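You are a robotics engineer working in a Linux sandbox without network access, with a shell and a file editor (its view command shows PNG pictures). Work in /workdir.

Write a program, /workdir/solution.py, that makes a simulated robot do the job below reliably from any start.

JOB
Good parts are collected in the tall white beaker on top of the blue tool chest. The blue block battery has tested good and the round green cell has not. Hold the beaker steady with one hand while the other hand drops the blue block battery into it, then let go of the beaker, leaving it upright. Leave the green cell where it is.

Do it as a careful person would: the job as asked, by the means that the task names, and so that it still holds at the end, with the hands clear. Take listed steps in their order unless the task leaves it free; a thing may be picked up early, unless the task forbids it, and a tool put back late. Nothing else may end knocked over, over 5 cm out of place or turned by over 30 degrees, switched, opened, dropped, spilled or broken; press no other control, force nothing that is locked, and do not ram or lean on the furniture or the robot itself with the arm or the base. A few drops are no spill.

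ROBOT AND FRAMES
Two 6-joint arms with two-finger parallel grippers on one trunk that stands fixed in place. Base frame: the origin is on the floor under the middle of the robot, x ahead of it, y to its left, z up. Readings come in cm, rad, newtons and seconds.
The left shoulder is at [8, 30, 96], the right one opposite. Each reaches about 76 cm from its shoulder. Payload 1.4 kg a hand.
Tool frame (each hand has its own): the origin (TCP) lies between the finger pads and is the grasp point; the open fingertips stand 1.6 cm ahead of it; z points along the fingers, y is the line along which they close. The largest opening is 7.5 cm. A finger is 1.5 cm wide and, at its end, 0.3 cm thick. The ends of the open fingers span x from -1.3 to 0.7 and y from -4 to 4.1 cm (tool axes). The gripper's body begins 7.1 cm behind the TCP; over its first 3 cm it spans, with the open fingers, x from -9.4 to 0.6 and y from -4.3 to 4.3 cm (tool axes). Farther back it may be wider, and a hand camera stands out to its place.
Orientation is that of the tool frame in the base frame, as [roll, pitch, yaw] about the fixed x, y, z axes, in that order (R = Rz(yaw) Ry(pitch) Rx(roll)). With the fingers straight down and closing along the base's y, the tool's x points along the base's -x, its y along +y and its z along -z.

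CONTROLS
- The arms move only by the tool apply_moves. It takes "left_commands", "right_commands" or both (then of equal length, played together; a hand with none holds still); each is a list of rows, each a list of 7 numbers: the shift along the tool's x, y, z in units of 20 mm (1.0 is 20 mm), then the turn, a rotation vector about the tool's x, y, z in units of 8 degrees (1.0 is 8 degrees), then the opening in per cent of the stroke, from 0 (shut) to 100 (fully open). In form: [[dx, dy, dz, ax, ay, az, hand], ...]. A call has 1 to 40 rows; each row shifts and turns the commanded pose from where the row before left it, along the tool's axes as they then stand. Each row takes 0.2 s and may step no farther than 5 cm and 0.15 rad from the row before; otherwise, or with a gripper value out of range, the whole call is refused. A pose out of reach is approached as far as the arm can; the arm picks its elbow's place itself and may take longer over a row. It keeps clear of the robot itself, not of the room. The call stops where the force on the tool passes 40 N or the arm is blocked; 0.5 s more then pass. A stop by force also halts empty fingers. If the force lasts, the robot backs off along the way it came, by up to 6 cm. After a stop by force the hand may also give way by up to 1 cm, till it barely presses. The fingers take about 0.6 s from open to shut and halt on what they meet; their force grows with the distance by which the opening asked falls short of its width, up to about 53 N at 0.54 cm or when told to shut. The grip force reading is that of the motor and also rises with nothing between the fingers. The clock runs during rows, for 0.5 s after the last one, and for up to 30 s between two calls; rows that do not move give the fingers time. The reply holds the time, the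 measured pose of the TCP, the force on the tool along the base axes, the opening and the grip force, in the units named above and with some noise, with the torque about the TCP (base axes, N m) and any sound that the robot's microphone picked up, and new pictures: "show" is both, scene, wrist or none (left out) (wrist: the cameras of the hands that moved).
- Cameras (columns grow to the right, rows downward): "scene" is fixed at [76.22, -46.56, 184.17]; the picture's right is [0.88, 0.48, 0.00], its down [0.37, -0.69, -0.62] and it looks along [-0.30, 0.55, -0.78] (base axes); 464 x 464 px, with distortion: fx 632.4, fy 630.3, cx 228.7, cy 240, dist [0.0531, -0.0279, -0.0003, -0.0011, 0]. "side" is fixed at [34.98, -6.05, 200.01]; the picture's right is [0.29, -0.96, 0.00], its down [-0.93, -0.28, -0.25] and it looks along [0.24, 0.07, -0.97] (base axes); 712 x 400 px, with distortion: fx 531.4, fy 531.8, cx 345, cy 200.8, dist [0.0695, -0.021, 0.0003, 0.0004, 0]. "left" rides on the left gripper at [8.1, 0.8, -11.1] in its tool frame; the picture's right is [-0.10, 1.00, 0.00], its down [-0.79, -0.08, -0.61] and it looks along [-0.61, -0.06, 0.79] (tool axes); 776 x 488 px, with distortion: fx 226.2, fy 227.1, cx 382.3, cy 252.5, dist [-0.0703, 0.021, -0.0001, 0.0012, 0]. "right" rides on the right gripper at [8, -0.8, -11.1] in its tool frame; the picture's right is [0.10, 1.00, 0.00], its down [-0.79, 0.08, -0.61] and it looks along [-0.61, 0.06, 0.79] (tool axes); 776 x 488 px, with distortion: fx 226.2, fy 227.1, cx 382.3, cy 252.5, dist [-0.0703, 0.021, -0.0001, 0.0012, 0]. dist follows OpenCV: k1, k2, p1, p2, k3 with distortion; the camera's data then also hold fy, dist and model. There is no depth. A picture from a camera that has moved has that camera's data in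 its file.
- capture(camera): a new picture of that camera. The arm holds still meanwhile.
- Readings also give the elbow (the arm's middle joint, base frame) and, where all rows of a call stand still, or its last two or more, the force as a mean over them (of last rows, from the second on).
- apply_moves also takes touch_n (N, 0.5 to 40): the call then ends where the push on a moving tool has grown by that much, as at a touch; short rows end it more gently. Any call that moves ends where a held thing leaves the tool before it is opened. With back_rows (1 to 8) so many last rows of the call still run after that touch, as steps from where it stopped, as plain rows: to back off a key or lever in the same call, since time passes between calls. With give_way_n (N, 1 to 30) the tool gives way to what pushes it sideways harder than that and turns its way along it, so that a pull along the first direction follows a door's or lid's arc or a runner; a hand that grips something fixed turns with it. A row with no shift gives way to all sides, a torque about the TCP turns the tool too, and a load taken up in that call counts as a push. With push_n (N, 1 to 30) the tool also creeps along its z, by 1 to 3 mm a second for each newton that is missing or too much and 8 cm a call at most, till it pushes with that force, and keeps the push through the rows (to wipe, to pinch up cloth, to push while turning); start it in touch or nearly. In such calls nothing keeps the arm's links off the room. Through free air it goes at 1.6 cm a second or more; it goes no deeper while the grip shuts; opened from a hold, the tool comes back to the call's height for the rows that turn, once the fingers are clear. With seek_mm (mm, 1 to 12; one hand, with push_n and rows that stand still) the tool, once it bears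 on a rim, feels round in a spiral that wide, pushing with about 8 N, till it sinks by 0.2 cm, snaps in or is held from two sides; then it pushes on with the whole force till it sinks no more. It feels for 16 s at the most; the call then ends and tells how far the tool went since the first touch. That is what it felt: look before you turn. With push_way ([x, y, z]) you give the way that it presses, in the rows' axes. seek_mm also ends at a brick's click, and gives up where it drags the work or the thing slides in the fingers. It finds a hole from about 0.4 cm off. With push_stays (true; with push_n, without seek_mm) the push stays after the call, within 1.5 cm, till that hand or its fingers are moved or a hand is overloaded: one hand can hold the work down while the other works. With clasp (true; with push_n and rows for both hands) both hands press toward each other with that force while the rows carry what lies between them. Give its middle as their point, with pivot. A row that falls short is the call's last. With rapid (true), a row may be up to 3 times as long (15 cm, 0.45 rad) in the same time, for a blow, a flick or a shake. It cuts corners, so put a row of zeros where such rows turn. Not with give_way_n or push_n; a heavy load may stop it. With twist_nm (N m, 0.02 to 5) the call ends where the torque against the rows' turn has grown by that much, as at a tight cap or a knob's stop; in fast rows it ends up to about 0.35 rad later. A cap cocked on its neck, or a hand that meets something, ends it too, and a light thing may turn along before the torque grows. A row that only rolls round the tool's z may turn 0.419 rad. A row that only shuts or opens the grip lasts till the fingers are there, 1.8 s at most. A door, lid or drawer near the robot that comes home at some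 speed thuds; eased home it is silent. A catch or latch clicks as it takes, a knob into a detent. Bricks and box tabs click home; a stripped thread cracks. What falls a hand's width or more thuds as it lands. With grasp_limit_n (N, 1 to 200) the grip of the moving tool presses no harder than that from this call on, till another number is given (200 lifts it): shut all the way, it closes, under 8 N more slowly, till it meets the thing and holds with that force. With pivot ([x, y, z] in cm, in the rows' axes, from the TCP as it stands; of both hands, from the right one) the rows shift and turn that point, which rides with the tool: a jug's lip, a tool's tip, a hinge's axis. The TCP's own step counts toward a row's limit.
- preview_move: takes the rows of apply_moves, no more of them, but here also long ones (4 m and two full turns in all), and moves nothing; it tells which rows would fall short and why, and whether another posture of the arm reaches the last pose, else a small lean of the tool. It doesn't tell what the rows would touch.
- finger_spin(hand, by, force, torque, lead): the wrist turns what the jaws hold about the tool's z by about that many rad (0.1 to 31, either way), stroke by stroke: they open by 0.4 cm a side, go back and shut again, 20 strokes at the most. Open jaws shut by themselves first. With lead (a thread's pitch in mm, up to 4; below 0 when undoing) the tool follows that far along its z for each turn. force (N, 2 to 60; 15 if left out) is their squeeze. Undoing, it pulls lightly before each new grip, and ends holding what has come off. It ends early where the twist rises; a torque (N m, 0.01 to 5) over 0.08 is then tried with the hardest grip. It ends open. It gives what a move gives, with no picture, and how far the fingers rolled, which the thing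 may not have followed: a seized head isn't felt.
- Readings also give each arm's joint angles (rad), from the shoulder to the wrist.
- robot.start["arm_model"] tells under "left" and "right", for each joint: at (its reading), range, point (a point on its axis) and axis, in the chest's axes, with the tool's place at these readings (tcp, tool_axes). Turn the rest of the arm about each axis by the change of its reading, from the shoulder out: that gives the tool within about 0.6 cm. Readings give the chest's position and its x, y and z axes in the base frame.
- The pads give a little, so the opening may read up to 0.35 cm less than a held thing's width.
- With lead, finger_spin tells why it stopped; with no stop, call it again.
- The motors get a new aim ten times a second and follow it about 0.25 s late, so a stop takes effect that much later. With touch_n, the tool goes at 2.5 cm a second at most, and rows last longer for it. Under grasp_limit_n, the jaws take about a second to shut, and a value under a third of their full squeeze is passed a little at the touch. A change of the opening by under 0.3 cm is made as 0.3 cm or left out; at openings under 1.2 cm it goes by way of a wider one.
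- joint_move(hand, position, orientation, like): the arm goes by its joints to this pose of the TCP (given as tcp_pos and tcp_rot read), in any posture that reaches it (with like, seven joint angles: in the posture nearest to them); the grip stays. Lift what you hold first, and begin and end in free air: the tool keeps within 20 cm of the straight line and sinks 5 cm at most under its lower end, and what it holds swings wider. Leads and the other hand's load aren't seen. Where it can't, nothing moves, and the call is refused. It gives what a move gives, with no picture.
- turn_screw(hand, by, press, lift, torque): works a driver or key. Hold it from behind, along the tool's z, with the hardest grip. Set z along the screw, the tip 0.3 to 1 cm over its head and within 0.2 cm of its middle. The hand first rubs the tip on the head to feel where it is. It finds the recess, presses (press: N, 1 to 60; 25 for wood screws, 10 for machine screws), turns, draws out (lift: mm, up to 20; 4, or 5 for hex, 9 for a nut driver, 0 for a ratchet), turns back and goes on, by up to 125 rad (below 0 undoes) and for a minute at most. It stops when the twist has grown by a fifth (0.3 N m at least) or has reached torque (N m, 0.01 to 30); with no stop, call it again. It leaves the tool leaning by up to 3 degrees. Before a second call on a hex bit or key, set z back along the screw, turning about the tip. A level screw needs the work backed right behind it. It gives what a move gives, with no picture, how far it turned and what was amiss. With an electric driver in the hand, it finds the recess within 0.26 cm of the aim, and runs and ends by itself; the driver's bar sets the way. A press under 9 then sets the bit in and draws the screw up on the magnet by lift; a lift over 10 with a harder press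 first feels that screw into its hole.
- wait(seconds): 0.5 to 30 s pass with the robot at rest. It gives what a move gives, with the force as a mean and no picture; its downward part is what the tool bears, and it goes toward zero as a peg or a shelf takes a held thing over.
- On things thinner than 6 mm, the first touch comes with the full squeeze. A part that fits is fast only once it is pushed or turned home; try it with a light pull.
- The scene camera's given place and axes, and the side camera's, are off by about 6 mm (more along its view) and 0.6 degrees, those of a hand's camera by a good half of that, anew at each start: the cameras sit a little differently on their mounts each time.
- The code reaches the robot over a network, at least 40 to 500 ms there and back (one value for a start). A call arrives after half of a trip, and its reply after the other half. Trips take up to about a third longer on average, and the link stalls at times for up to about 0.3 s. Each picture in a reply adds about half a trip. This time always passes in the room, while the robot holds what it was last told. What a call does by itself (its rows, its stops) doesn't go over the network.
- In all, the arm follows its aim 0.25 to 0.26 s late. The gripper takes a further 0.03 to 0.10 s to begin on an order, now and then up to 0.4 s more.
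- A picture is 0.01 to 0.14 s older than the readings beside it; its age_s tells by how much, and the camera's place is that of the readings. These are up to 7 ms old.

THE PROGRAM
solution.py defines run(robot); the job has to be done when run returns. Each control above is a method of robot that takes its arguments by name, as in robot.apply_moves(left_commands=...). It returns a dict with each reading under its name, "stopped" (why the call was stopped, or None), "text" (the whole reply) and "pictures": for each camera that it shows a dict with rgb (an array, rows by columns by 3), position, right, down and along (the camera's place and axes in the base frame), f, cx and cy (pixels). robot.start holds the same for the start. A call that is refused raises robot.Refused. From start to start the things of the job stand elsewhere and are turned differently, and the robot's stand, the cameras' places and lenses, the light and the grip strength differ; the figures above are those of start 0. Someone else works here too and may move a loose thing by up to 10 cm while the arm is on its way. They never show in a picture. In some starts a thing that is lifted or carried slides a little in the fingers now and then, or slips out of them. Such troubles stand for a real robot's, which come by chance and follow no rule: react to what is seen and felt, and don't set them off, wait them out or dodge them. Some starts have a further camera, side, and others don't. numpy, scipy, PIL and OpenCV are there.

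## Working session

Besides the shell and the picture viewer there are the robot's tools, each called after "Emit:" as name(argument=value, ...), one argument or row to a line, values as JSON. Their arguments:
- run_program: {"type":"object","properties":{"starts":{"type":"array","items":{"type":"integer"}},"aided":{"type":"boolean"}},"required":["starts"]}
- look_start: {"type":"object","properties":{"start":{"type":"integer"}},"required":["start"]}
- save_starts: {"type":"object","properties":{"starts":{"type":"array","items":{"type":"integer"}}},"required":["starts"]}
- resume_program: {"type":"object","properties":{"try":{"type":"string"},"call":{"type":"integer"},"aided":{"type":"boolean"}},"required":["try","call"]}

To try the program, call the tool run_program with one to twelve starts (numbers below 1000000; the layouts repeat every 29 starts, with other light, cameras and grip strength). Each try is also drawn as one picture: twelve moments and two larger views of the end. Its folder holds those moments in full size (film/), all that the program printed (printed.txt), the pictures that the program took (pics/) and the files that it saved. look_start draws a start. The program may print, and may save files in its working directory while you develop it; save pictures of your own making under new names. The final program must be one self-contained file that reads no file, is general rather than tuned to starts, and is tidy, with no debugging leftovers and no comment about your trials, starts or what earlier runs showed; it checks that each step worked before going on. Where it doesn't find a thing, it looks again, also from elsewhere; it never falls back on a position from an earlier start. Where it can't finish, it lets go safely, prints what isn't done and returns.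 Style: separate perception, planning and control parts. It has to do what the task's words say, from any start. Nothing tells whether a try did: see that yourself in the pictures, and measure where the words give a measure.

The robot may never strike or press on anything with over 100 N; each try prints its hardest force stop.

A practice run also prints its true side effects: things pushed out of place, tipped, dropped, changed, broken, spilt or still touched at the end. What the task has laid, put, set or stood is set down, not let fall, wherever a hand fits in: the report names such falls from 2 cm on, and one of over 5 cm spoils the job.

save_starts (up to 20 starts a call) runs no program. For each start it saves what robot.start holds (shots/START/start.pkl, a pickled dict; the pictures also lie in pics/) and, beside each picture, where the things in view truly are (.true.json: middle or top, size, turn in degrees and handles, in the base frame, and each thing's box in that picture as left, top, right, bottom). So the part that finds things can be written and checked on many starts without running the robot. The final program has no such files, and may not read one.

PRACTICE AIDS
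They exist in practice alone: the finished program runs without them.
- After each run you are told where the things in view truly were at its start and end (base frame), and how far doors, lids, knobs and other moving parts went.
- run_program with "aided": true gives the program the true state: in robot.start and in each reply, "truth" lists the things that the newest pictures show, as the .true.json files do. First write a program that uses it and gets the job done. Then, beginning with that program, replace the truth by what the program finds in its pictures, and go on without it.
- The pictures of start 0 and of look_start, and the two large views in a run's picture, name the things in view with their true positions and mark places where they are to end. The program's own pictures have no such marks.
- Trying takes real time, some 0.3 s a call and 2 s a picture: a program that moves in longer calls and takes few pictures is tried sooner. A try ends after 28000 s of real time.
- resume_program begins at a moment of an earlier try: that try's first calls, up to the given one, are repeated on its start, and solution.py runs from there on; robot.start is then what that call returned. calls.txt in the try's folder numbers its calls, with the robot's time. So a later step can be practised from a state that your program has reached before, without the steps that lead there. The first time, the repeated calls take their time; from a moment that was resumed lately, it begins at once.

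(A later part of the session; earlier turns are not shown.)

```bash
cd /workdir && cat dev/p1b_scene.py dev/p2_plan.py
```

```text
class Scene:
    """What is known of the things, and of how far the cameras and the arms lie from their readings."""
    CAMERA_ERROR = [0.7 * DEG] * 3 + [0.8] * 3
    MOUNT_ERROR = [0.35 * DEG] * 3 + [0.4] * 3
    ARM_ERROR = np.r_[np.array([1.0, 1.0, 1.2, 2.0, 2.5, 2.5]) * DEG, [0.2] * 3]
    ARM_DRIFT = np.r_[np.array([0.1, 0.15, 0.15, 0.25, 0.25, 0.25]) * DEG, [0.1] * 3]
    THING_DRIFT = {"beaker": (0.4, 0.4, 0), "battery": (0.2, 0.2, 3 * DEG)}
    SEEN = {"chest": 0.35, "beaker": 0.5, "battery": 0.5, "fingers": 0.55}

    def __init__(self, arms):
        self.arms = arms
        self.belief = Belief(dict(chest=3, beaker=3, battery=3, scene=6, side=6, left=9, right=9))
        for name in ("scene", "side"):
            self.belief.reset(name, 0, self.CAMERA_ERROR)
        for side in SIDES:
            self.belief.reset(side, 0, self.ARM_ERROR)
        self.chest = self.beaker = self.battery = self.cell = None
        self.resting = STANDING         # the battery's size as it last rested on the mat
        self.mounts, self.sighted_at, self.aligned = {}, {}, set()

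    def view(self, name, picture, postures):
        """A view from a picture taken with the arms in these postures (joints and opening of each side)."""
        balls = {side: self.arms[side].balls(*postures[side]) for side in SIDES}
        if name not in SIDES:
            return View(picture, name, rigid_pose(*given_pose(picture)), np.vstack(list(balls.values())))
        arm, (joints, opening) = self.arms[name], postures[name]
        balls[name] = balls[name][:CAMERA.start] - [0, 0, 0, 0.2]
        view = View(picture, name, None, np.zeros((0, 4)))
        (eye, axes), (position, tool) = given_pose(picture), arm.read_pose(joints)
        mount = (eye - position) @ tool, axes @ tool
        if name not in self.mounts and opening > STROKE - 0.2:
            self.measure_mount(view, mount, opening)
        eye, axes = self.mounts.get(name, mount)

        def pose(error):
            position, tool = arm.chain(joints, error)[:2]
            return position + tool @ eye, axes @ transposed(tool)

        view.pose, view.joints, view.blockers = pose, joints, np.vstack(list(balls.values()))
        return view

    def measure_mount(self, view, mount, opening):
        """Finds where a hand's camera truly sits from where it shows the fingertips."""
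        belief = Belief({view.name: 6, "fingers": 3})
        belief.reset(view.name, 0, self.MOUNT_ERROR)
        belief.reset("fingers", [opening, 0, 0], 0.02)
        view.pose = rigid_pose(*mount)
        fit = find_camera(belief, view, [Fingers(belief["fingers"])], 9)
        if self.shows(fit, "fingers"):
            self.mounts[view.name] = view.pose(fit.mean[:6])

    def shows(self, fit, name):
        return fit.share(name) >= self.SEEN[name]

    def accept(self, fit, things):
        self.belief.mean, self.belief.cov = fit.mean, fit.cov
        for thing in things:
            setattr(self, thing.name, thing)
        for thing in (self.chest, *self.loose_things()):
            setattr(self, thing.name, replace(thing, place=self.belief[thing.name]))
        if self.battery:
            self.resting = self.battery.size
        for side, arm in self.arms.items():
            arm.error = self.belief[side]

    def expect(self, thing):
        """Notes that the robot has put a thing at a new place."""
        self.belief.reset(thing.name, thing.place, (0.7, 0.7, 8 * DEG))
        setattr(self, thing.name, thing)

    def forget_battery(self):
        self.battery = self.resting = None

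    def loose_things(self):
        return [thing for thing in (self.beaker, self.battery) if thing]

    def find_chest(self, views):
        """Looks for the chest anywhere before the robot, with its front toward it."""
        depth, side, yaw = grid(np.arange(52, 96, 2.5), np.arange(-35, 41, 3), np.arange(-64, 65, 4) * DEG).T
        places = turned(np.c_[depth, side, yaw], yaw)
        chest, _ = find_thing(self.belief, views, Chest(None), places, (1.8, 1.8, 2 * DEG), [])
        belief = copy.deepcopy(self.belief)
        belief.reset("chest", chest.place, (2, 2, 2 * DEG))
        fit = fit_outlines(belief, views, [chest], 16)
        if self.shows(fit, "chest"):
            self.belief.reset("chest", fit.mean[belief.index["chest"]], (2, 2, 2 * DEG))
            self.chest = replace(chest, place=self.belief["chest"])

    def align(self, view):
        """Finds a camera's error from the known things, a hand's camera's at each look; tells whether that worked."""
        if view.name in SIDES:
            self.aligned.discard(view.name)
            change = length(view.joints - self.sighted_at.get(view.name, view.joints))
            self.belief.loosen(view.name, self.ARM_DRIFT + 0.35 * min(change, 1.3) * self.ARM_ERROR)
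            self.sighted_at[view.name] = view.joints
        if view.name not in self.aligned:
            fit = find_camera(self.belief, view, [self.chest, *self.loose_things()], 16)
            self.lastalign = fit
            if fit.evidence(view.name) >= 4:
                self.accept(fit, [])
                self.aligned.add(view.name)
        return view.name in self.aligned

    def update(self, views, wanted):
        """Learns from new views: the fixed cameras tell where things now stand, and the hands' where the hands are."""
        fixed = [view for view in views if view.name not in SIDES and self.align(view)]
        riding = [view for view in views if view.name in SIDES]
        if fixed and riding:
            self.track(fixed, wanted)
        return self.track(fixed + [view for view in riding if self.align(view)], wanted)

    def track(self, views, wanted):
        """Follows the things in aligned views, and searches the mat for wanted ones that aren't where they were.

        Gives the names of the things that were seen, and of those whose place none of the views shows.
        """
        seen, hidden, best = [self.chest], set(), None
        for name, search in (("beaker", self.search_beaker), ("battery", self.search_battery)):
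            thing, fit = getattr(self, name), None
            if thing and views:
                self.belief.loosen(name, self.THING_DRIFT[name])
                fit = fit_outlines(self.belief, views, seen + [thing], 8)
            if not (fit and fit.covers(name)):
                hidden.add(name)
            if fit and not self.shows(fit, name):
                fit = None
            rival = views and name in wanted and not (fit and fit.is_close(name)) and search(views)
            if rival:
                belief = copy.deepcopy(self.belief)
                belief.reset(name, rival.place, (1, 1, 12 * DEG))
                found = fit_outlines(belief, views, seen + [rival], 6)
                if self.shows(found, name) and found.evidence(name) >= max(fit.evidence(name) + 3 if fit else 0, 6):
                    self.belief, thing, fit = belief, rival, found
            if fit:
                seen, best = seen + [thing], fit
        if best:
            self.accept(best, seen)
        return {thing.name for thing in seen}, hidden

    def search_beaker(self, views):
        places = self.chest.places(1.2, FOOT_RADIUS - 1)
        return find_thing(self.belief, views, Beaker(None), places, (0.8, 0.8, 0), [])[0]

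    def search_battery(self, views):
        """The likeliest block that is blue inside; in doubt it rests on the same face as before."""
        others = [thing for thing in (self.chest, self.beaker) if thing]
        places = self.chest.places(0.7, 0.5)
        blue = sum(np.clip(self.colours(views, foot(places) + height * UP, others)[0], 0, 0.15).sum(0)
                   for height in (0.8, 1.7, 3.2))
        places = (places[np.argsort(-blue)[:500], None] + np.arange(0, 180, 30)[:, None] * DEG * UP).reshape(-1, 3)
        found = []
        for size in (STANDING, ON_EDGE, FLAT):
            battery, score = find_thing(self.belief, views, Battery(None, size), places, (0.4, 0.4, 12 * DEG), others)
            blue, shown = self.colours(views, battery.core(), others)
            if blue.sum() > 0.055 * max(shown.sum(), 10):
                found.append((score * (1.25 if size == self.resting else 1), size, battery))
        return max(found)[-1] if found else None

    def find_cell(self, views):
        """Notes where the green cell lies, so that it can be kept clear of."""
        places = self.chest.places(0.5, 1)
        views = [view for view in views if view.name in self.aligned]
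        green = np.clip(-self.colours(views, foot(places) + 0.7 * UP, ())[0] - 0.04, 0, 0.06).sum(0)
        if np.max(green) > 0.03:
            self.cell = np.median(places[green > 0.8 * green.max()], axis=0)

    def colours(self, views, points, others):
        """For each view and point, how much bluer than green it looks, and whether it shows at all."""
        values, shown = np.zeros((2, len(views), len(points)))
        for k, view in enumerate(views):
            pose = view.pose(self.belief[view.name])
            pixels, inside = view.project(points, pose)
            shown[k] = inside & view.clear(pose[0], points, others)
            values[k] = shown[k] * view.sample(view.tint, pixels)
        return values, shown


# ======================================================================================
# Planning: the arms' kinematics, gaps to the things around, stances and routes
# ======================================================================================

FINGERTIP = np.array([0.65, 0.0, 1.45])      # the corner on the camera's side, in tool axes
STORED_FROM = -6.5                           # the chest's depth from which other things are stored on it
# Rows of balls that fill a finger: z, half thickness, radius and the x of each ball, in tool axes.
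FINGER_ROWS = ((0.9, 0.2, 0.7, (0,)), (-0.3, 0.25, 0.7, (0, -1)), (-1.7, 0.4, 0.75, (-0.1, -1.2, -2.3)),
               (-3.2, 0.7, 0.95, (-0.3, -2, -3.6)), (-4.7, 1.05, 1.2, (-0.5, -2.2, -3.9, -5.5)),
               (-6.2, 1.15, 1.35, (-0.6, -2.5, -4.4, -6.3, -8.2)))
FINGER_BALLS = np.array([(x, side * half, z, radius) for z, half, radius, xs in FINGER_ROWS
                         for x in xs for side in (-1, 1)])
BODY_BALLS = np.array([(x, y, -8.5, 1.7) for x in (-0.8, -3.2, -5.6, -8) for y in (-3, -1, 1, 3)]
                      + [(-8.3, 0, -10.8, 1.7)] + [(-4.4, 0, z, 3.2) for z in (-11, -14, -17)])
CAMERA_BALLS = np.array([(x, 0.06 * x + 0.3, 0.1 * x - 12.9, 0.8) for x in (0, 1.6, 3.2, 4.8, 6.4)]
                        + [(8.7, 0.85, -12, 1.8)])
FINGERS = slice(0, len(FINGER_BALLS))
NOT_FINGERS = slice(FINGERS.stop, None)
CAMERA = slice(FINGERS.stop + len(BODY_BALLS), FINGERS.stop + len(BODY_BALLS) + len(CAMERA_BALLS))


def tool_axes(bearing, tilt):
    """Tool axes as columns, for fingers that point along a bearing, tilted up from straight down."""
    bearing, tilt = np.broadcast_arrays(bearing, tilt)
    z = np.sin(tilt)[..., None] * heading(bearing) - np.cos(tilt)[..., None] * UP
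    y = heading(bearing + np.pi / 2)
    return np.stack([np.cross(y, z), y, z], -1)


class Arm:
    """One arm's kinematics. Its error is how far the six joints and the base lie from their readings."""
    OFFSET, UPPER, FORE, CRANK, WRIST = 2.0, 26.4, 25.226, 0.2402, 7.4
    TOOL = np.array([4.4, 0.0, 16.63])
    LEAST_BEND = 0.27               # with a straighter elbow the arm follows badly

    def __init__(self, side, model, chest_position):
        self.side = side
        self.mirror = 1.0 if side == "left" else -1.0
        self.limits = np.delete(model["range"], 2, 0).T
        self.base = np.add(chest_position, model["point"][0] * np.array([1, 1, 0]))
        self.error = np.zeros(9)
        self.shunned = []           # postures in which a step has failed

    def chain(self, joints, error):
        """The tool's place and axes, and the points and directions along the arm."""
        q = joints + error[..., :6]
        out, across = heading(-self.mirror * q[..., 0]), heading(np.pi / 2 - self.mirror * q[..., 0])

        def leaning(angle):
            return np.sin(angle)[..., None] * out + np.cos(angle)[..., None] * UP

        shoulder = self.base + error[..., 6:] + self.OFFSET * out
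        elbow = shoulder + self.UPPER * leaning(q[..., 1])
        knuckle = elbow + self.FORE * leaning(q[..., 1] + q[..., 2] - self.CRANK)
        ahead = leaning(q[..., 1:4].sum(-1))
        under = np.cross(across, ahead)
        wrist = knuckle + self.WRIST * ahead
        swing, roll = self.mirror * (q[..., 4:5] - np.pi / 2), -self.mirror * q[..., 5:6]
        z = np.cos(swing) * ahead + np.sin(swing) * across
        x = np.cos(roll) * under + np.sin(roll) * np.cross(z, under)
        axes = np.stack([x, np.cross(z, x), z], -1)
        return wrist + axes @ self.TOOL, axes, (shoulder, elbow, knuckle, wrist, ahead, under, across)

    def pose(self, joints):
        """Where the tool truly is at these joint readings."""
        return self.chain(joints, self.error)[:2]

    def read_pose(self, joints):
        """Where the robot takes the tool to be at these joint readings."""
        return self.chain(joints, np.zeros(9))[:2]

    def solve(self, position, axes, spare=0.2):
        """Joint readings that put the tool truly at a pose, or nearest to it, and whether reach is left to spare."""
        wrist = position - axes @ self.TOOL - self.base - self.error[6:]
        bearing = azimuth(wrist)
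        out, across = heading(bearing), heading(bearing + np.pi / 2)
        x, z = axes[..., 0], axes[..., 2]
        pitch = np.arctan2(dot(z, out), z[..., 2]) % (2 * np.pi)
        under = np.cos(pitch)[..., None] * out - np.sin(pitch)[..., None] * UP
        far = dot(wrist, out) - self.OFFSET - self.WRIST * np.sin(pitch)
        high = wrist[..., 2] - self.WRIST * np.cos(pitch)
        squares, product = self.UPPER ** 2 + self.FORE ** 2, 2 * self.UPPER * self.FORE
        span, longest = np.hypot(far, high), np.sqrt(squares + product * np.cos(self.LEAST_BEND + self.error[2]))
        bend = np.arccos(np.maximum((np.minimum(span, longest) ** 2 - squares) / product, -1))
        lift = np.arctan2(far, high) - np.arctan2(self.FORE * np.sin(bend), self.UPPER + self.FORE * np.cos(bend))
        joints = np.stack([-self.mirror * bearing, lift, bend + self.CRANK, pitch - lift - bend - self.CRANK,
                           np.pi / 2 + self.mirror * np.arcsin(np.clip(dot(z, across), -1, 1)),
                           -self.mirror * np.arctan2(dot(x, np.cross(z, under)), dot(x, under))], -1)
        joints = joints - self.error[:6]
        inside = np.minimum(joints - self.limits[0], self.limits[1] - joints).min(-1)
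        return joints, (longest - span > spare) & (inside > 0.06)

    def shun(self, stance):
        self.shunned.append(self.solve(stance.position, stance.axes)[0])

    def bearing_to(self, place):
        return azimuth(place - self.base)

    def balls(self, joints, opening):
        """Balls (x, y, z, radius) that fill the hand and the arm."""
        position, axes, (shoulder, elbow, knuckle, wrist, ahead, under, across) = self.chain(joints, self.error)
        hand = np.vstack([FINGER_BALLS, BODY_BALLS, CAMERA_BALLS * [1, self.mirror, 1, 1]])
        outward = np.zeros((len(hand), 3))
        outward[FINGERS, 1] = np.sign(FINGER_BALLS[:, 1]) / 2
        local = hand[:, :3] + outward * np.asarray(opening)[..., None, None]
        forearm = knuckle - elbow
        crank = 5.5 * np.cross(forearm, across) / self.FORE
        links = ([(wrist - 4.5 * under, 3.4), (wrist - 7.5 * under, 3.6), (wrist - 5 * under - 3.5 * ahead, 2.8),
                  (knuckle, 4.2), (elbow, 5.0)]
                 + [(elbow + t * forearm + (1 - t) * crank, 3.8) for t in (0.15, 0.35, 0.55, 0.75)]
                 + [(shoulder + t * (elbow - shoulder), 3.8) for t in (0.25, 0.5, 0.75)])
        centres = np.concatenate([position[..., None, :] + local @ transposed(axes),
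                                  np.stack([centre for centre, _ in links], -2)], -2)
        return with_radius(centres, np.r_[hand[:, 3], [radius for _, radius in links]])


def with_radius(centres, radius):
    return np.concatenate([centres, np.broadcast_to(radius, centres.shape[:-1])[..., None]], -1)


def battery_balls(battery):
    """Balls that fill the battery as it rests on the mat."""
    half = np.array(battery.size) / 2
    local = grid(*(np.linspace(0.85 - h, h - 0.85, round(h / 0.75)) for h in half)) + half * UP
    return with_radius(foot(battery.place) + turned(local, battery.place[2]), 1.1)


def cell_balls(place):
    """Balls that cover the cell, whichever way it lies."""
    if place is None:
        return np.zeros((0, 4))
    return with_radius(foot(place) + 0.5 * UP + 2.0 * np.vstack([[0, 0, 0], heading(np.arange(6) * np.pi / 3)]), 1.2)


def ball_gap(balls, others):
    """The smallest gap between each set of balls and one other set."""
    if not len(others):
        return np.full(balls.shape[:-2], np.inf)
    a, b = balls[..., :3] - others[0, :3], others[:, :3] - others[0, :3]
    squares = dot(a, a)[..., None] + dot(b, b) - 2 * a @ b.T
    return ((np.sqrt(np.maximum(squares, 0)) - others[:, 3]).min(-1) - balls[..., 3]).min(-1)


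def box_distance(points, low, high):
    outside = np.maximum(np.subtract(low, points), points - high)
    return length(np.maximum(outside, 0)) + np.minimum(outside.max(-1), 0)


def beaker_gap(balls, beaker):
    """The smallest gap between each set of balls and the beaker's wall."""
    height = balls[..., 2] - TOP_Z
    radius = np.interp(height, [0, BEAKER_HEIGHT], [FOOT_RADIUS, RIM_RADIUS]) - WALL / 2
    distance = np.hypot(length(balls[..., :2] - beaker.place[:2]) - radius, np.maximum(height - BEAKER_HEIGHT, 0))
    return (distance - WALL / 2 - balls[..., 3]).min(-1)


def furniture_gap(balls, chest):
    """The smallest gap between each set of balls and the chest with its lip and handles."""
    local = chest.local(balls[..., :3])
    depth, width = MAT_HALF + LIP_WIDTH
    body = box_distance(local, (-depth, -width, -TOP_Z), (depth, width, 0))
    handles = box_distance(local, (-depth - 4, -width - 7, -TOP_Z), (depth, width, -3.5))
    off_lip = np.abs((np.abs(local[..., :2]) - MAT_HALF).max(-1) - LIP_WIDTH / 2) - LIP_WIDTH / 2
    lip = np.hypot(np.maximum(off_lip, 0), np.maximum(local[..., 2] - LIP_HEIGHT, 0))
    return (np.minimum(np.minimum(body, handles), lip) - balls[..., 3]).min(-1)


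def room_gap(balls, chest):
    """Like furniture_gap, but also for the walls and for what is stored on the back of the top."""
    local = chest.local(balls[..., NOT_FINGERS, :3])
    stored = box_distance(local, (STORED_FROM, -MAT_HALF[1], 0), (*MAT_HALF, 4))
    walls = np.minimum(MAT_HALF[0] + 3 - local[..., 0], local[..., 1] + MAT_HALF[1] + 32)
    return np.minimum(furniture_gap(balls, chest), (np.minimum(stored, walls) - balls[..., NOT_FINGERS, 3]).min(-1))


def shortfall(gap, wanted):
    """A cost that rises as a gap shrinks below the wanted one."""
    return np.maximum(1 - gap / wanted, 0) ** 2
```

```bash
cd /workdir && cat dev/p2b_stance.py dev/p3_route.py
```

```text
@dataclass
class Stance:
    """A pose of one hand at a thing that stands at place, with the way out of it and what it costs."""
    position: np.ndarray
    axes: np.ndarray
    way_out: np.ndarray
    opening: float
    cost: float
    place: np.ndarray

    def backed(self, distance):
        return self.position + distance * self.way_out, self.axes

    def lifted(self):
        return self.position + 2.0 * UP + 1.5 * self.way_out, self.axes

    def at(self, place):
        """The same stance for the thing at another place."""
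        turn = place[2] - self.place[2]
        return replace(self, position=foot(place) + turned(self.position - foot(self.place), turn), place=place,
                       axes=turned(self.axes.T, turn).T, way_out=turned(self.way_out, turn))


class Options:
    """Stances from the cheapest on, each with the balls that the hand and its load take up in it."""

    def __init__(self, place, position, axes, way_out, opening, cost, balls):
        order = np.argsort(cost)[:np.isfinite(cost).sum()]
        opening = np.broadcast_to(opening, cost.shape)
        self.stances = [Stance(position[i], axes[i], way_out[i], opening[i], cost[i], place) for i in order]
        self.cost, self.balls = cost[order], balls[order]

    def best(self, obstacles, ceiling=np.inf):
        """The cheapest stance that keeps clear of these balls and costs less than the ceiling, or None."""
        best = None
        for first in range(0, len(self.stances), 100):
            if self.cost[first] >= ceiling:
                break
            gap = ball_gap(self.balls[first:first + 100], obstacles)
            cost = np.where(gap > 0.6, self.cost[first:first + 100] + 6 * shortfall(gap, 2.4), np.inf)
            if cost.min() < ceiling:
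                best, ceiling = replace(self.stances[first + cost.argmin()], cost=cost.min()), cost.min()
        return best


def within_reach(arm, position, axes, way_out, distances, spare=0.2):
    """Which poses are in reach, and nearly so all along their way out, and the joint readings along it for those."""
    points = position[:, None] + np.array(distances)[:, None] * way_out[:, None]
    joints, ok = arm.solve(points, axes[:, None], spare - 0.2 * np.array(distances))
    keep = np.flatnonzero(ok.all(1))
    return keep, joints[keep]


def posture_cost(arm, joints):
    """Prefers a bent elbow, a wrist that is not swung far, and postures unlike those that have failed."""
    return (5 * shortfall(joints[..., 2] - arm.CRANK - arm.LEAST_BEND, 0.3) + 0.3 * (joints[..., 4] - np.pi / 2) ** 2
            + sum(3 * shortfall(length(joints - failed), 0.8) for failed in arm.shunned))


def flattened(balls):
    return balls.reshape(len(balls), balls.shape[1] * balls.shape[2], 4)


def pinch_options(arm, chest, beaker):
    """Ways to pinch the beaker's wall on the arm's own side, with the fingers lying along the rim."""
    swing, tilt = grid(np.arange(-60, 61, 10) * DEG, np.arange(45, 85, 3) * DEG).T
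    bearing = arm.bearing_to(beaker.place) + swing
    axes = tool_axes(bearing, tilt)
    depth = np.minimum(2.0, 4.6 / np.tan(tilt) + 0.1)
    ahead = np.minimum(depth / np.tan(tilt), 1.4 * np.cos(tilt))
    chord = np.minimum(depth * np.tan(tilt), 5.0) + ahead
    sag = RIM_RADIUS - WALL - np.sqrt((RIM_RADIUS - WALL) ** 2 - (chord / 2) ** 2)
    tip = (foot(beaker.place) + (BEAKER_HEIGHT - depth)[:, None] * UP + (chord / 2 - ahead - 0.25)[:, None] * heading(bearing)
           + (arm.mirror * (RIM_RADIUS - 0.05 - (WALL + sag) / 2))[:, None] * axes[..., 1])
    position = tip - axes @ FINGERTIP
    way_out = np.cos(0.55) * UP - np.sin(0.55) * heading(bearing)
    opening = WALL + sag + 1.9
    keep, joints = within_reach(arm, position, axes, way_out, (0, 2, 4))
    balls = arm.balls(joints, opening[keep, None])
    room = room_gap(balls, chest).min(1)
    cost = (np.where(room > 1, 3 * shortfall(room, 3), np.inf) + posture_cost(arm, joints[:, 0])
            + (np.maximum(tilt[keep] - 55 * DEG, 0) / (14 * DEG)) ** 2
            + (np.maximum(tilt[keep] - 75 * DEG, 0) / (3 * DEG)) ** 2)
    cost[((swing[keep, None] == swing[keep]) & (cost[:, None] > cost)).any(1)] = np.inf
    return Options(beaker.place, position[keep], axes[keep], way_out[keep], opening[keep], cost, balls[:, 0])


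def pick_cost(arm, chest, beaker, position, axes, way_out, opening):
    """For poses at the battery: which are in reach, their cost by how tight they are, and their balls."""
    keep, joints = within_reach(arm, position, axes, way_out, (0, 2.5, 5))
    balls = arm.balls(joints, opening[keep, None])
    under = furniture_gap(balls[..., NOT_FINGERS, :], chest).min(1)
    around = beaker_gap(balls, beaker).min(1)
    free = (under > 0.6) & (around > 0.6) & (room_gap(balls, chest).min(1) > 0)
    cost = np.where(free, 3 * shortfall(under, 3) + 5 * shortfall(around, 2.5), np.inf)
    return keep, cost + posture_cost(arm, joints[:, 0]), flattened(balls[:, ::2])


def pick_options(arm, chest, beaker, battery):
    """Ways to take the battery by two opposite faces."""
    quarter, skew, tilt, play, short = grid(range(4), np.arange(-24, 25, 8) * DEG, np.arange(25, 86, 5) * DEG,
                                            [3.0, 1.8], [0.2, 0.9]).T
    bearing = battery.place[2] + quarter * np.pi / 2 + skew
    axes = tool_axes(bearing, tilt)
    width, depth = np.where(quarter % 2, *battery.size[:2]), np.where(quarter % 2, *battery.size[1::-1])
    height = np.maximum(battery.size[2] - 1.3, 0.4 - (axes @ FINGERTIP)[:, 2])
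    position = foot(battery.place) + height[:, None] * UP - short[:, None] * heading(bearing)
    way_out = 0.3 * UP - axes[..., 2]
    way_out /= length(way_out)[:, None]
    opening = np.minimum(width * np.cos(skew) + depth * np.abs(np.sin(skew)) + play, STROKE)
    keep, cost, balls = pick_cost(arm, chest, beaker, position, axes, way_out, opening)
    cost += ((skew / (13 * DEG)) ** 2 + 0.4 * (3 - play) + 0.3 * (width - 1.7) + (short - 0.2)
             + 3 * shortfall(tilt, 60 * DEG) + (np.maximum(tilt - 70 * DEG, 0) / (12 * DEG)) ** 2)[keep]
    return Options(battery.place, position[keep], axes[keep], way_out[keep], opening[keep], cost, balls)


def load_of(stance, battery):
    """The battery's balls in the axes of the tool that has taken it in this stance, midway between the fingers."""
    balls = battery_balls(battery)
    centres = (balls[:, :3] - stance.position) @ stance.axes
    return with_radius(centres - centres.mean(0) * [0, 1, 0], balls[:, 3])


def load_balls(load, position, axes):
    return with_radius(position[..., None, :] + load[:, :3] @ transposed(axes), load[:, 3])


def room_in_mouth(held, beaker):
    """How far inside the beaker's wall each set of balls lies, seen from above."""
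    return RIM_RADIUS - WALL - (apart(held[..., :3], beaker.place) + held[..., 3]).max(-1)


def drop_options(arm, chest, beaker, load, opening, spare):
    """Ways to bring a held battery into the beaker's mouth, as low as the fingers allow."""
    swing, tilt, short, aside, rise = grid(np.arange(-45, 46, 15) * DEG, np.arange(45, 110, 9) * DEG, [0, 0.7, 1.4, 2.0],
                                           arm.mirror * np.array([-0.6, 0, 0.6, 1.2]), [-0.5, 0.5, 1.5, 2.5]).T
    bearing = arm.bearing_to(beaker.place) + swing
    axes = tool_axes(bearing, tilt)
    middle = foot(beaker.place) - short[:, None] * heading(bearing) + aside[:, None] * axes[..., 1]
    position = middle - (axes @ load[:, :3].mean(0)) * [1, 1, 0] + (BEAKER_HEIGHT + rise)[:, None] * UP
    way_out = np.cos(0.2) * UP - np.sin(0.2) * heading(bearing)
    keep, joints = within_reach(arm, position, axes, way_out, (0, 4), spare)
    balls = arm.balls(joints[:, 0], opening)
    held = load_balls(load, position[keep], axes[keep])
    inside = room_in_mouth(held, beaker)
    around = np.minimum(beaker_gap(balls, beaker), room_gap(balls, chest))
    above = (held[..., 2] - held[..., 3]).min(1) - RIM_Z
    cost = np.where((inside > 0.6) & (around > 0.8), 7 * shortfall(inside, 2.2) + 3 * shortfall(around, 1.8), np.inf)
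    cost += 0.25 * (above + 3) + 0.5 * posture_cost(arm, joints[:, 0])
    swept = np.concatenate([balls, held, held - [0, 0, 3, 0]], 1)
    return Options(beaker.place, position[keep], axes[keep], way_out[keep], opening, cost, swept)


@dataclass
class Plan:
    """Who holds the beaker and how, and what that hand has to move first, if anything."""
    holder: str
    pinch: Stance               # how it takes the beaker
    held_at: np.ndarray         # where the beaker stands for the drop
    balls: np.ndarray           # what the holding arm then takes up
    cost: float
    relay: Stance = None        # how it first sets the battery down for the other hand


def other(side):
    return SIDES[1 - SIDES.index(side)]


def cost_of(choice):
    return choice.cost if choice else np.inf


def cheapest(choices):
    return min(choices, key=cost_of, default=None)


class Planner:
    """Chooses the hands' roles and stances for the things as they stand.

    grip is the side and the stance of a hand that is to keep the hold that it has on the beaker.
    """
    RELAY_COST, SHIFT_COST = 4.0, 8.0
    RELEASE_PLAY = 1.1          # how far the fingers open beyond the battery to drop it

    def __init__(self, scene, grip=None):
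        self.arms, self.chest, self.beaker, self.battery = scene.arms, scene.chest, scene.beaker, scene.battery
        self.cell, self.grip = cell_balls(scene.cell), grip

    def plan(self):
        """The cheapest plan; things are moved about first only where the job is awkward as they stand."""
        sides = self.grip[:1] if self.grip else SIDES
        best = self.best_with_pick([self.hold(side, self.beaker.place) for side in sides])
        if cost_of(best) > self.SHIFT_COST + 6:
            best = cheapest([best, self.best_with_pick([hold for side in sides for hold in self.shifted_holds(side)])])
        return best

    def best_with_pick(self, holds):
        """The cheapest of these holds once the cost of getting the battery into the other hand is added."""
        holds, best = sorted(filter(None, holds), key=cost_of), None
        for hold in holds:
            pick = hold.cost < cost_of(best) and self.pick(other(hold.holder), hold.balls, Beaker(hold.held_at))
            best = cheapest([best, pick and replace(hold, cost=hold.cost + pick.cost)])
        for hold in () if self.grip else holds[:4]:
            if hold.cost + self.RELAY_COST + 1 < cost_of(best):
                best = cheapest([best, self.with_relay(hold)])
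        return best or None

    def pinch(self, side):
        return pinch_options(self.arms[side], self.chest, self.beaker).best(self.cell)

    def pick(self, side, obstacles, beaker=None, battery=None):
        options = pick_options(self.arms[side], self.chest, beaker or self.beaker, battery or self.battery)
        return options.best(np.vstack([obstacles, self.cell]))

    def drop(self, side, load, width, obstacles):
        options = drop_options(self.arms[side], self.chest, self.beaker, load, width + self.RELEASE_PLAY, 0.1)
        return options.best(obstacles)

    def pinches(self, side, place):
        """Ways to pinch the beaker where it stands and hold it at a place, each with the arm's balls there."""
        arm = self.arms[side]
        if self.grip:
            joints, ok = arm.solve(*self.grip[1].at(place).backed(0), spare=0)
            balls = arm.balls(joints, WALL)
            pairs = [(self.grip[1], balls)] if ok and room_gap(balls, self.chest) > 0.5 else []
        else:
            options = pinch_options(arm, self.chest, Beaker(place))
            pairs = [(pinch.at(self.beaker.place), balls) for pinch, balls in zip(options.stances, options.balls)]
            pairs = [(pinch, balls) for pinch, balls in pairs if arm.solve(*pinch.backed(0))[1]]
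        return [(pinch, balls) for pinch, balls in pairs if ball_gap(balls, battery_balls(self.battery)) > 1]

    def hold(self, side, place, tries=8):
        """The best way for one hand to hold the beaker at a place and leave room for the other's drop."""
        usable = self.pinches(side, place)
        if not usable:
            return None
        usual = Stance(foot(np.zeros(3)) + 3.2 * UP, tool_axes(np.pi / 2, 60 * DEG), UP, 0, 0, np.zeros(3))
        drops = drop_options(self.arms[other(side)], self.chest, Beaker(place), load_of(usual, Battery(np.zeros(3))),
                             STANDING[0] + self.RELEASE_PLAY, 0.7 if self.grip else 1.1)
        best = None
        for pinch, balls in usable[:tries]:
            drop = drops.best(balls, cost_of(best) - pinch.cost)
            if drop:
                best = Plan(side, pinch, place, balls, pinch.cost + drop.cost)
        return best

    def shifted_holds(self, side):
        """Holds for which this hand first moves the beaker a little: toward the other hand, or out of its way."""
        around, start = np.vstack([battery_balls(self.battery), self.cell]), self.beaker.place
        toward = self.arms[other(side)].bearing_to(start) + np.pi
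        deepest = max(STORED_FROM - FOOT_RADIUS, self.chest.local(foot(start))[0] + 0.3)
        for distance, turn in grid([2.5, 4.2, 6.0, 8.0, 11.0], np.arange(0, 360, 30) * DEG):
            place = start + distance * heading(toward + turn)
            local = self.chest.local(foot(place))[:2]
            gaps = ball_gap(with_radius(foot(np.linspace(start, place, 6))[:, None] + UP, FOOT_RADIUS), around)
            if ((np.abs(local) < MAT_HALF - FOOT_RADIUS - 0.7).all() and local[0] < deepest
                    and gaps.min() >= min(gaps[0], 1) and gaps[-1] > 1):
                hold = self.hold(side, place, 3)
                if hold:
                    yield replace(hold, cost=hold.cost + self.SHIFT_COST + 0.5 * distance + 3 * (distance > 5))

    def with_relay(self, hold):
        """A hold before which that hand sets the battery down where the other hand can take it."""
        dropper, pick = self.arms[other(hold.holder)], self.pick(hold.holder, self.cell)
        if not pick:
            return None

        def promise(down):
            off_square = (down.place[2] - dropper.bearing_to(down.place) + np.pi / 4) % (np.pi / 2) - np.pi / 4
            return (down.cost + 3 * off_square ** 2 + (max(apart(down.place, dropper.base) - 58, 0) / 7) ** 2
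                    + 4 * shortfall(apart(down.place, hold.held_at), 16))

        best, tried = None, []
        for down in sorted(self.set_downs(hold.holder, pick), key=promise):
            if len(tried) < 12 and all(apart(down.place, place) > 3 for place in tried):
                tried.append(down.place)
                again = self.pick(dropper.side, hold.balls, Beaker(hold.held_at), replace(self.battery, place=down.place))
                cost = hold.cost + self.RELAY_COST + pick.cost + down.cost + cost_of(again)
                if cost < cost_of(best):
                    best = replace(hold, cost=cost, relay=down)
        return best

    def set_downs(self, side, pick):
        """Ways for a hand that took the battery in this stance to set it down on the open front of the mat."""
        arm, places = self.arms[side], self.chest.places(1.5, 3.0)
        places = places[(self.chest.local(foot(places))[:, 0] < STORED_FROM - 3.5)
                        & (ball_gap(with_radius(foot(places)[:, None] + UP, 3.5), self.cell) > 0)
                        & (apart(places, self.beaker.place) > RIM_RADIUS + 3.5)]
        stances = [pick.at(np.r_[place[:2], arm.bearing_to(place) + swing + pick.place[2] - azimuth(pick.axes[:, 2])])
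                   for place in places for swing in np.arange(-45, 46, 15) * DEG]
        parts = (np.array([getattr(stance, name) for stance in stances])
                 for name in ("position", "axes", "way_out", "opening"))
        keep, cost, balls = pick_cost(arm, self.chest, self.beaker, *parts)
        return [replace(stances[i], cost=value + 0.03 * apart(stances[i].place, pick.place))
                for i, value, gap in zip(keep, cost, ball_gap(balls, self.cell)) if np.isfinite(value) and gap > 1]


def route(arm, start, goal, gap_of, margin):
    """Joint waypoints from start to goal that keep the margin, or None.

    gap_of(joints) gives the gap to everything around; close to either end less than the margin will do.
    """
    ends = np.array([start, goal])
    end_gaps, end_points = gap_of(ends), arm.balls(ends, 0.0)[:, ::6, :3]

    def is_free(joints):
        points = arm.balls(joints, 0.0)[:, None, ::6, :3]
        travel = length(points - end_points).mean(-1)
        return gap_of(joints) >= np.minimum(margin, (end_gaps - 0.3 + 0.15 * travel).min(1))

    def leg_is_free(a, b):
        return is_free(np.linspace(a, b, 3 + int(length((b - a) * levers) / 1.2))).all()

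    levers = np.array([50, 40, 35, 25, 18, 12])
    if leg_is_free(start, goal):
        return [goal]
    random = np.random.default_rng(0)
    for spread in (6, 12, 20):
        samples = (start + random.uniform(-0.1, 1.1, (500, 1)).clip(0, 1) * (goal - start)
                   + random.normal(0, spread, (500, 6)) * [1, 1.5, 1.5, 1, 0.5, 0.3] / levers)
        samples = samples[arm.solve(*arm.pose(samples))[1] & (samples[:, 2] > arm.CRANK)]
        nodes = np.vstack([ends, samples[is_free(samples)][:150]])
        legs = length((nodes[:, None] - nodes) * levers) + 3
        checked = set()
        for _ in range(400):
            before = shortest_path(legs, directed=False, indices=1, return_predecessors=True)[1]
            if before[0] < 0:
                break
            way = [0]
            while way[-1] != 1:
                way.append(before[way[-1]])
            for a, b in zip(way, way[1:]):
                if (a, b) not in checked and not leg_is_free(nodes[a], nodes[b]):
                    legs[a, b] = legs[b, a] = np.inf
                    break
                checked.add((a, b))
            else:
                return list(nodes[way[1:]])
    return None


def gap_function(arm, scene, obstacles, opening, load):
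    """A function that gives, for joint readings, the gap from the arm and its load to everything around.

    A load also has to stay over the mat, where it can be taken up again if it slips.
    """
    def gap_of(joints):
        balls = arm.balls(joints, opening)
        gaps = [room_gap(balls, scene.chest)]
        if load is not None:
            held = load_balls(load + [0, 0, 0, 0.3], *arm.pose(joints))
            inside = (MAT_HALF - np.abs(scene.chest.local(held[..., :3].mean(-2))[..., :2])).min(-1)
            gaps += [furniture_gap(held, scene.chest) + 1.5, inside + 1]
            balls = np.concatenate([balls, held], -2)
        gaps.append(ball_gap(balls, obstacles))
        if scene.beaker:
            gaps.append(beaker_gap(balls, scene.beaker))
        else:
            above = box_distance(scene.chest.local(balls[..., :3]), (*-MAT_HALF, 0), (*MAT_HALF, BEAKER_HEIGHT))
            gaps.append((above - balls[..., 3]).min(-1))
        return np.min(gaps, axis=0)
    return gap_of


def stand_off(arm, position, axes, gap_of):
    """A place farther off from a pose, for a first look from there."""
    back, up = grid([0, 3, 6], [0, 2, 4, 6]).T
    shifts = up[:, None] * UP - back[:, None] * heading(azimuth(axes[:, 2]))
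    joints, ok = arm.solve(position + shifts, np.broadcast_to(axes, (len(shifts), 3, 3)))
    merit = np.minimum(gap_of(joints), 3.5) - 0.25 * np.abs(length(shifts) - 6) + 0.15 * up
    return position + shifts[np.argmax(np.where(ok, merit, -99))]


def lookout(arm, scene, number):
    """A pose near the body from which a hand's camera overlooks the mat; each number gives another."""
    swing, height, tilt = ((0.25, 24, 52), (-0.15, 28, 50), (0.55, 21, 55))[number % 3]
    target = scene.beaker.place if scene.beaker else scene.chest.place
    bearing = arm.bearing_to(target)
    radius = np.clip(apart(target, arm.base) - 14, 28, 33)
    return (arm.base + radius * heading(bearing + arm.mirror * swing) + height * UP,
            tool_axes(bearing + 0.5 * arm.mirror * swing, tilt * DEG))


def blind_rise(arm, joints, swing):
    """Waypoints that draw a hand in toward its shoulder and raise it, for when the chest's place is unknown."""
    position, axes = arm.pose(joints)
    bearing = -arm.mirror * joints[0]
    drawn_in = arm.base + 20 * heading(bearing) + (position[2] - arm.base[2]) * UP
    raised = arm.base + 26 * heading(swing) + 24 * UP
    return [arm.solve(drawn_in, axes)[0], arm.solve(raised, tool_axes(swing, 52 * DEG))[0]]


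def has_moved(before, now):
    """Whether a thing stands so differently from before that a stance has to be chosen anew."""
    return (apart(now.place, before.place) > 1.2
            or isinstance(now, Battery) and (now.size != before.size or abs(now.place[2] - before.place[2]) > 10 * DEG))


def relay_place(taken, down):
    """Where to set the battery down so that the hand points as planned, however it has taken it."""
    return np.r_[down.place[:2], taken.place[2] + azimuth(down.axes[:, 2]) - azimuth(taken.axes[:, 2])]
```

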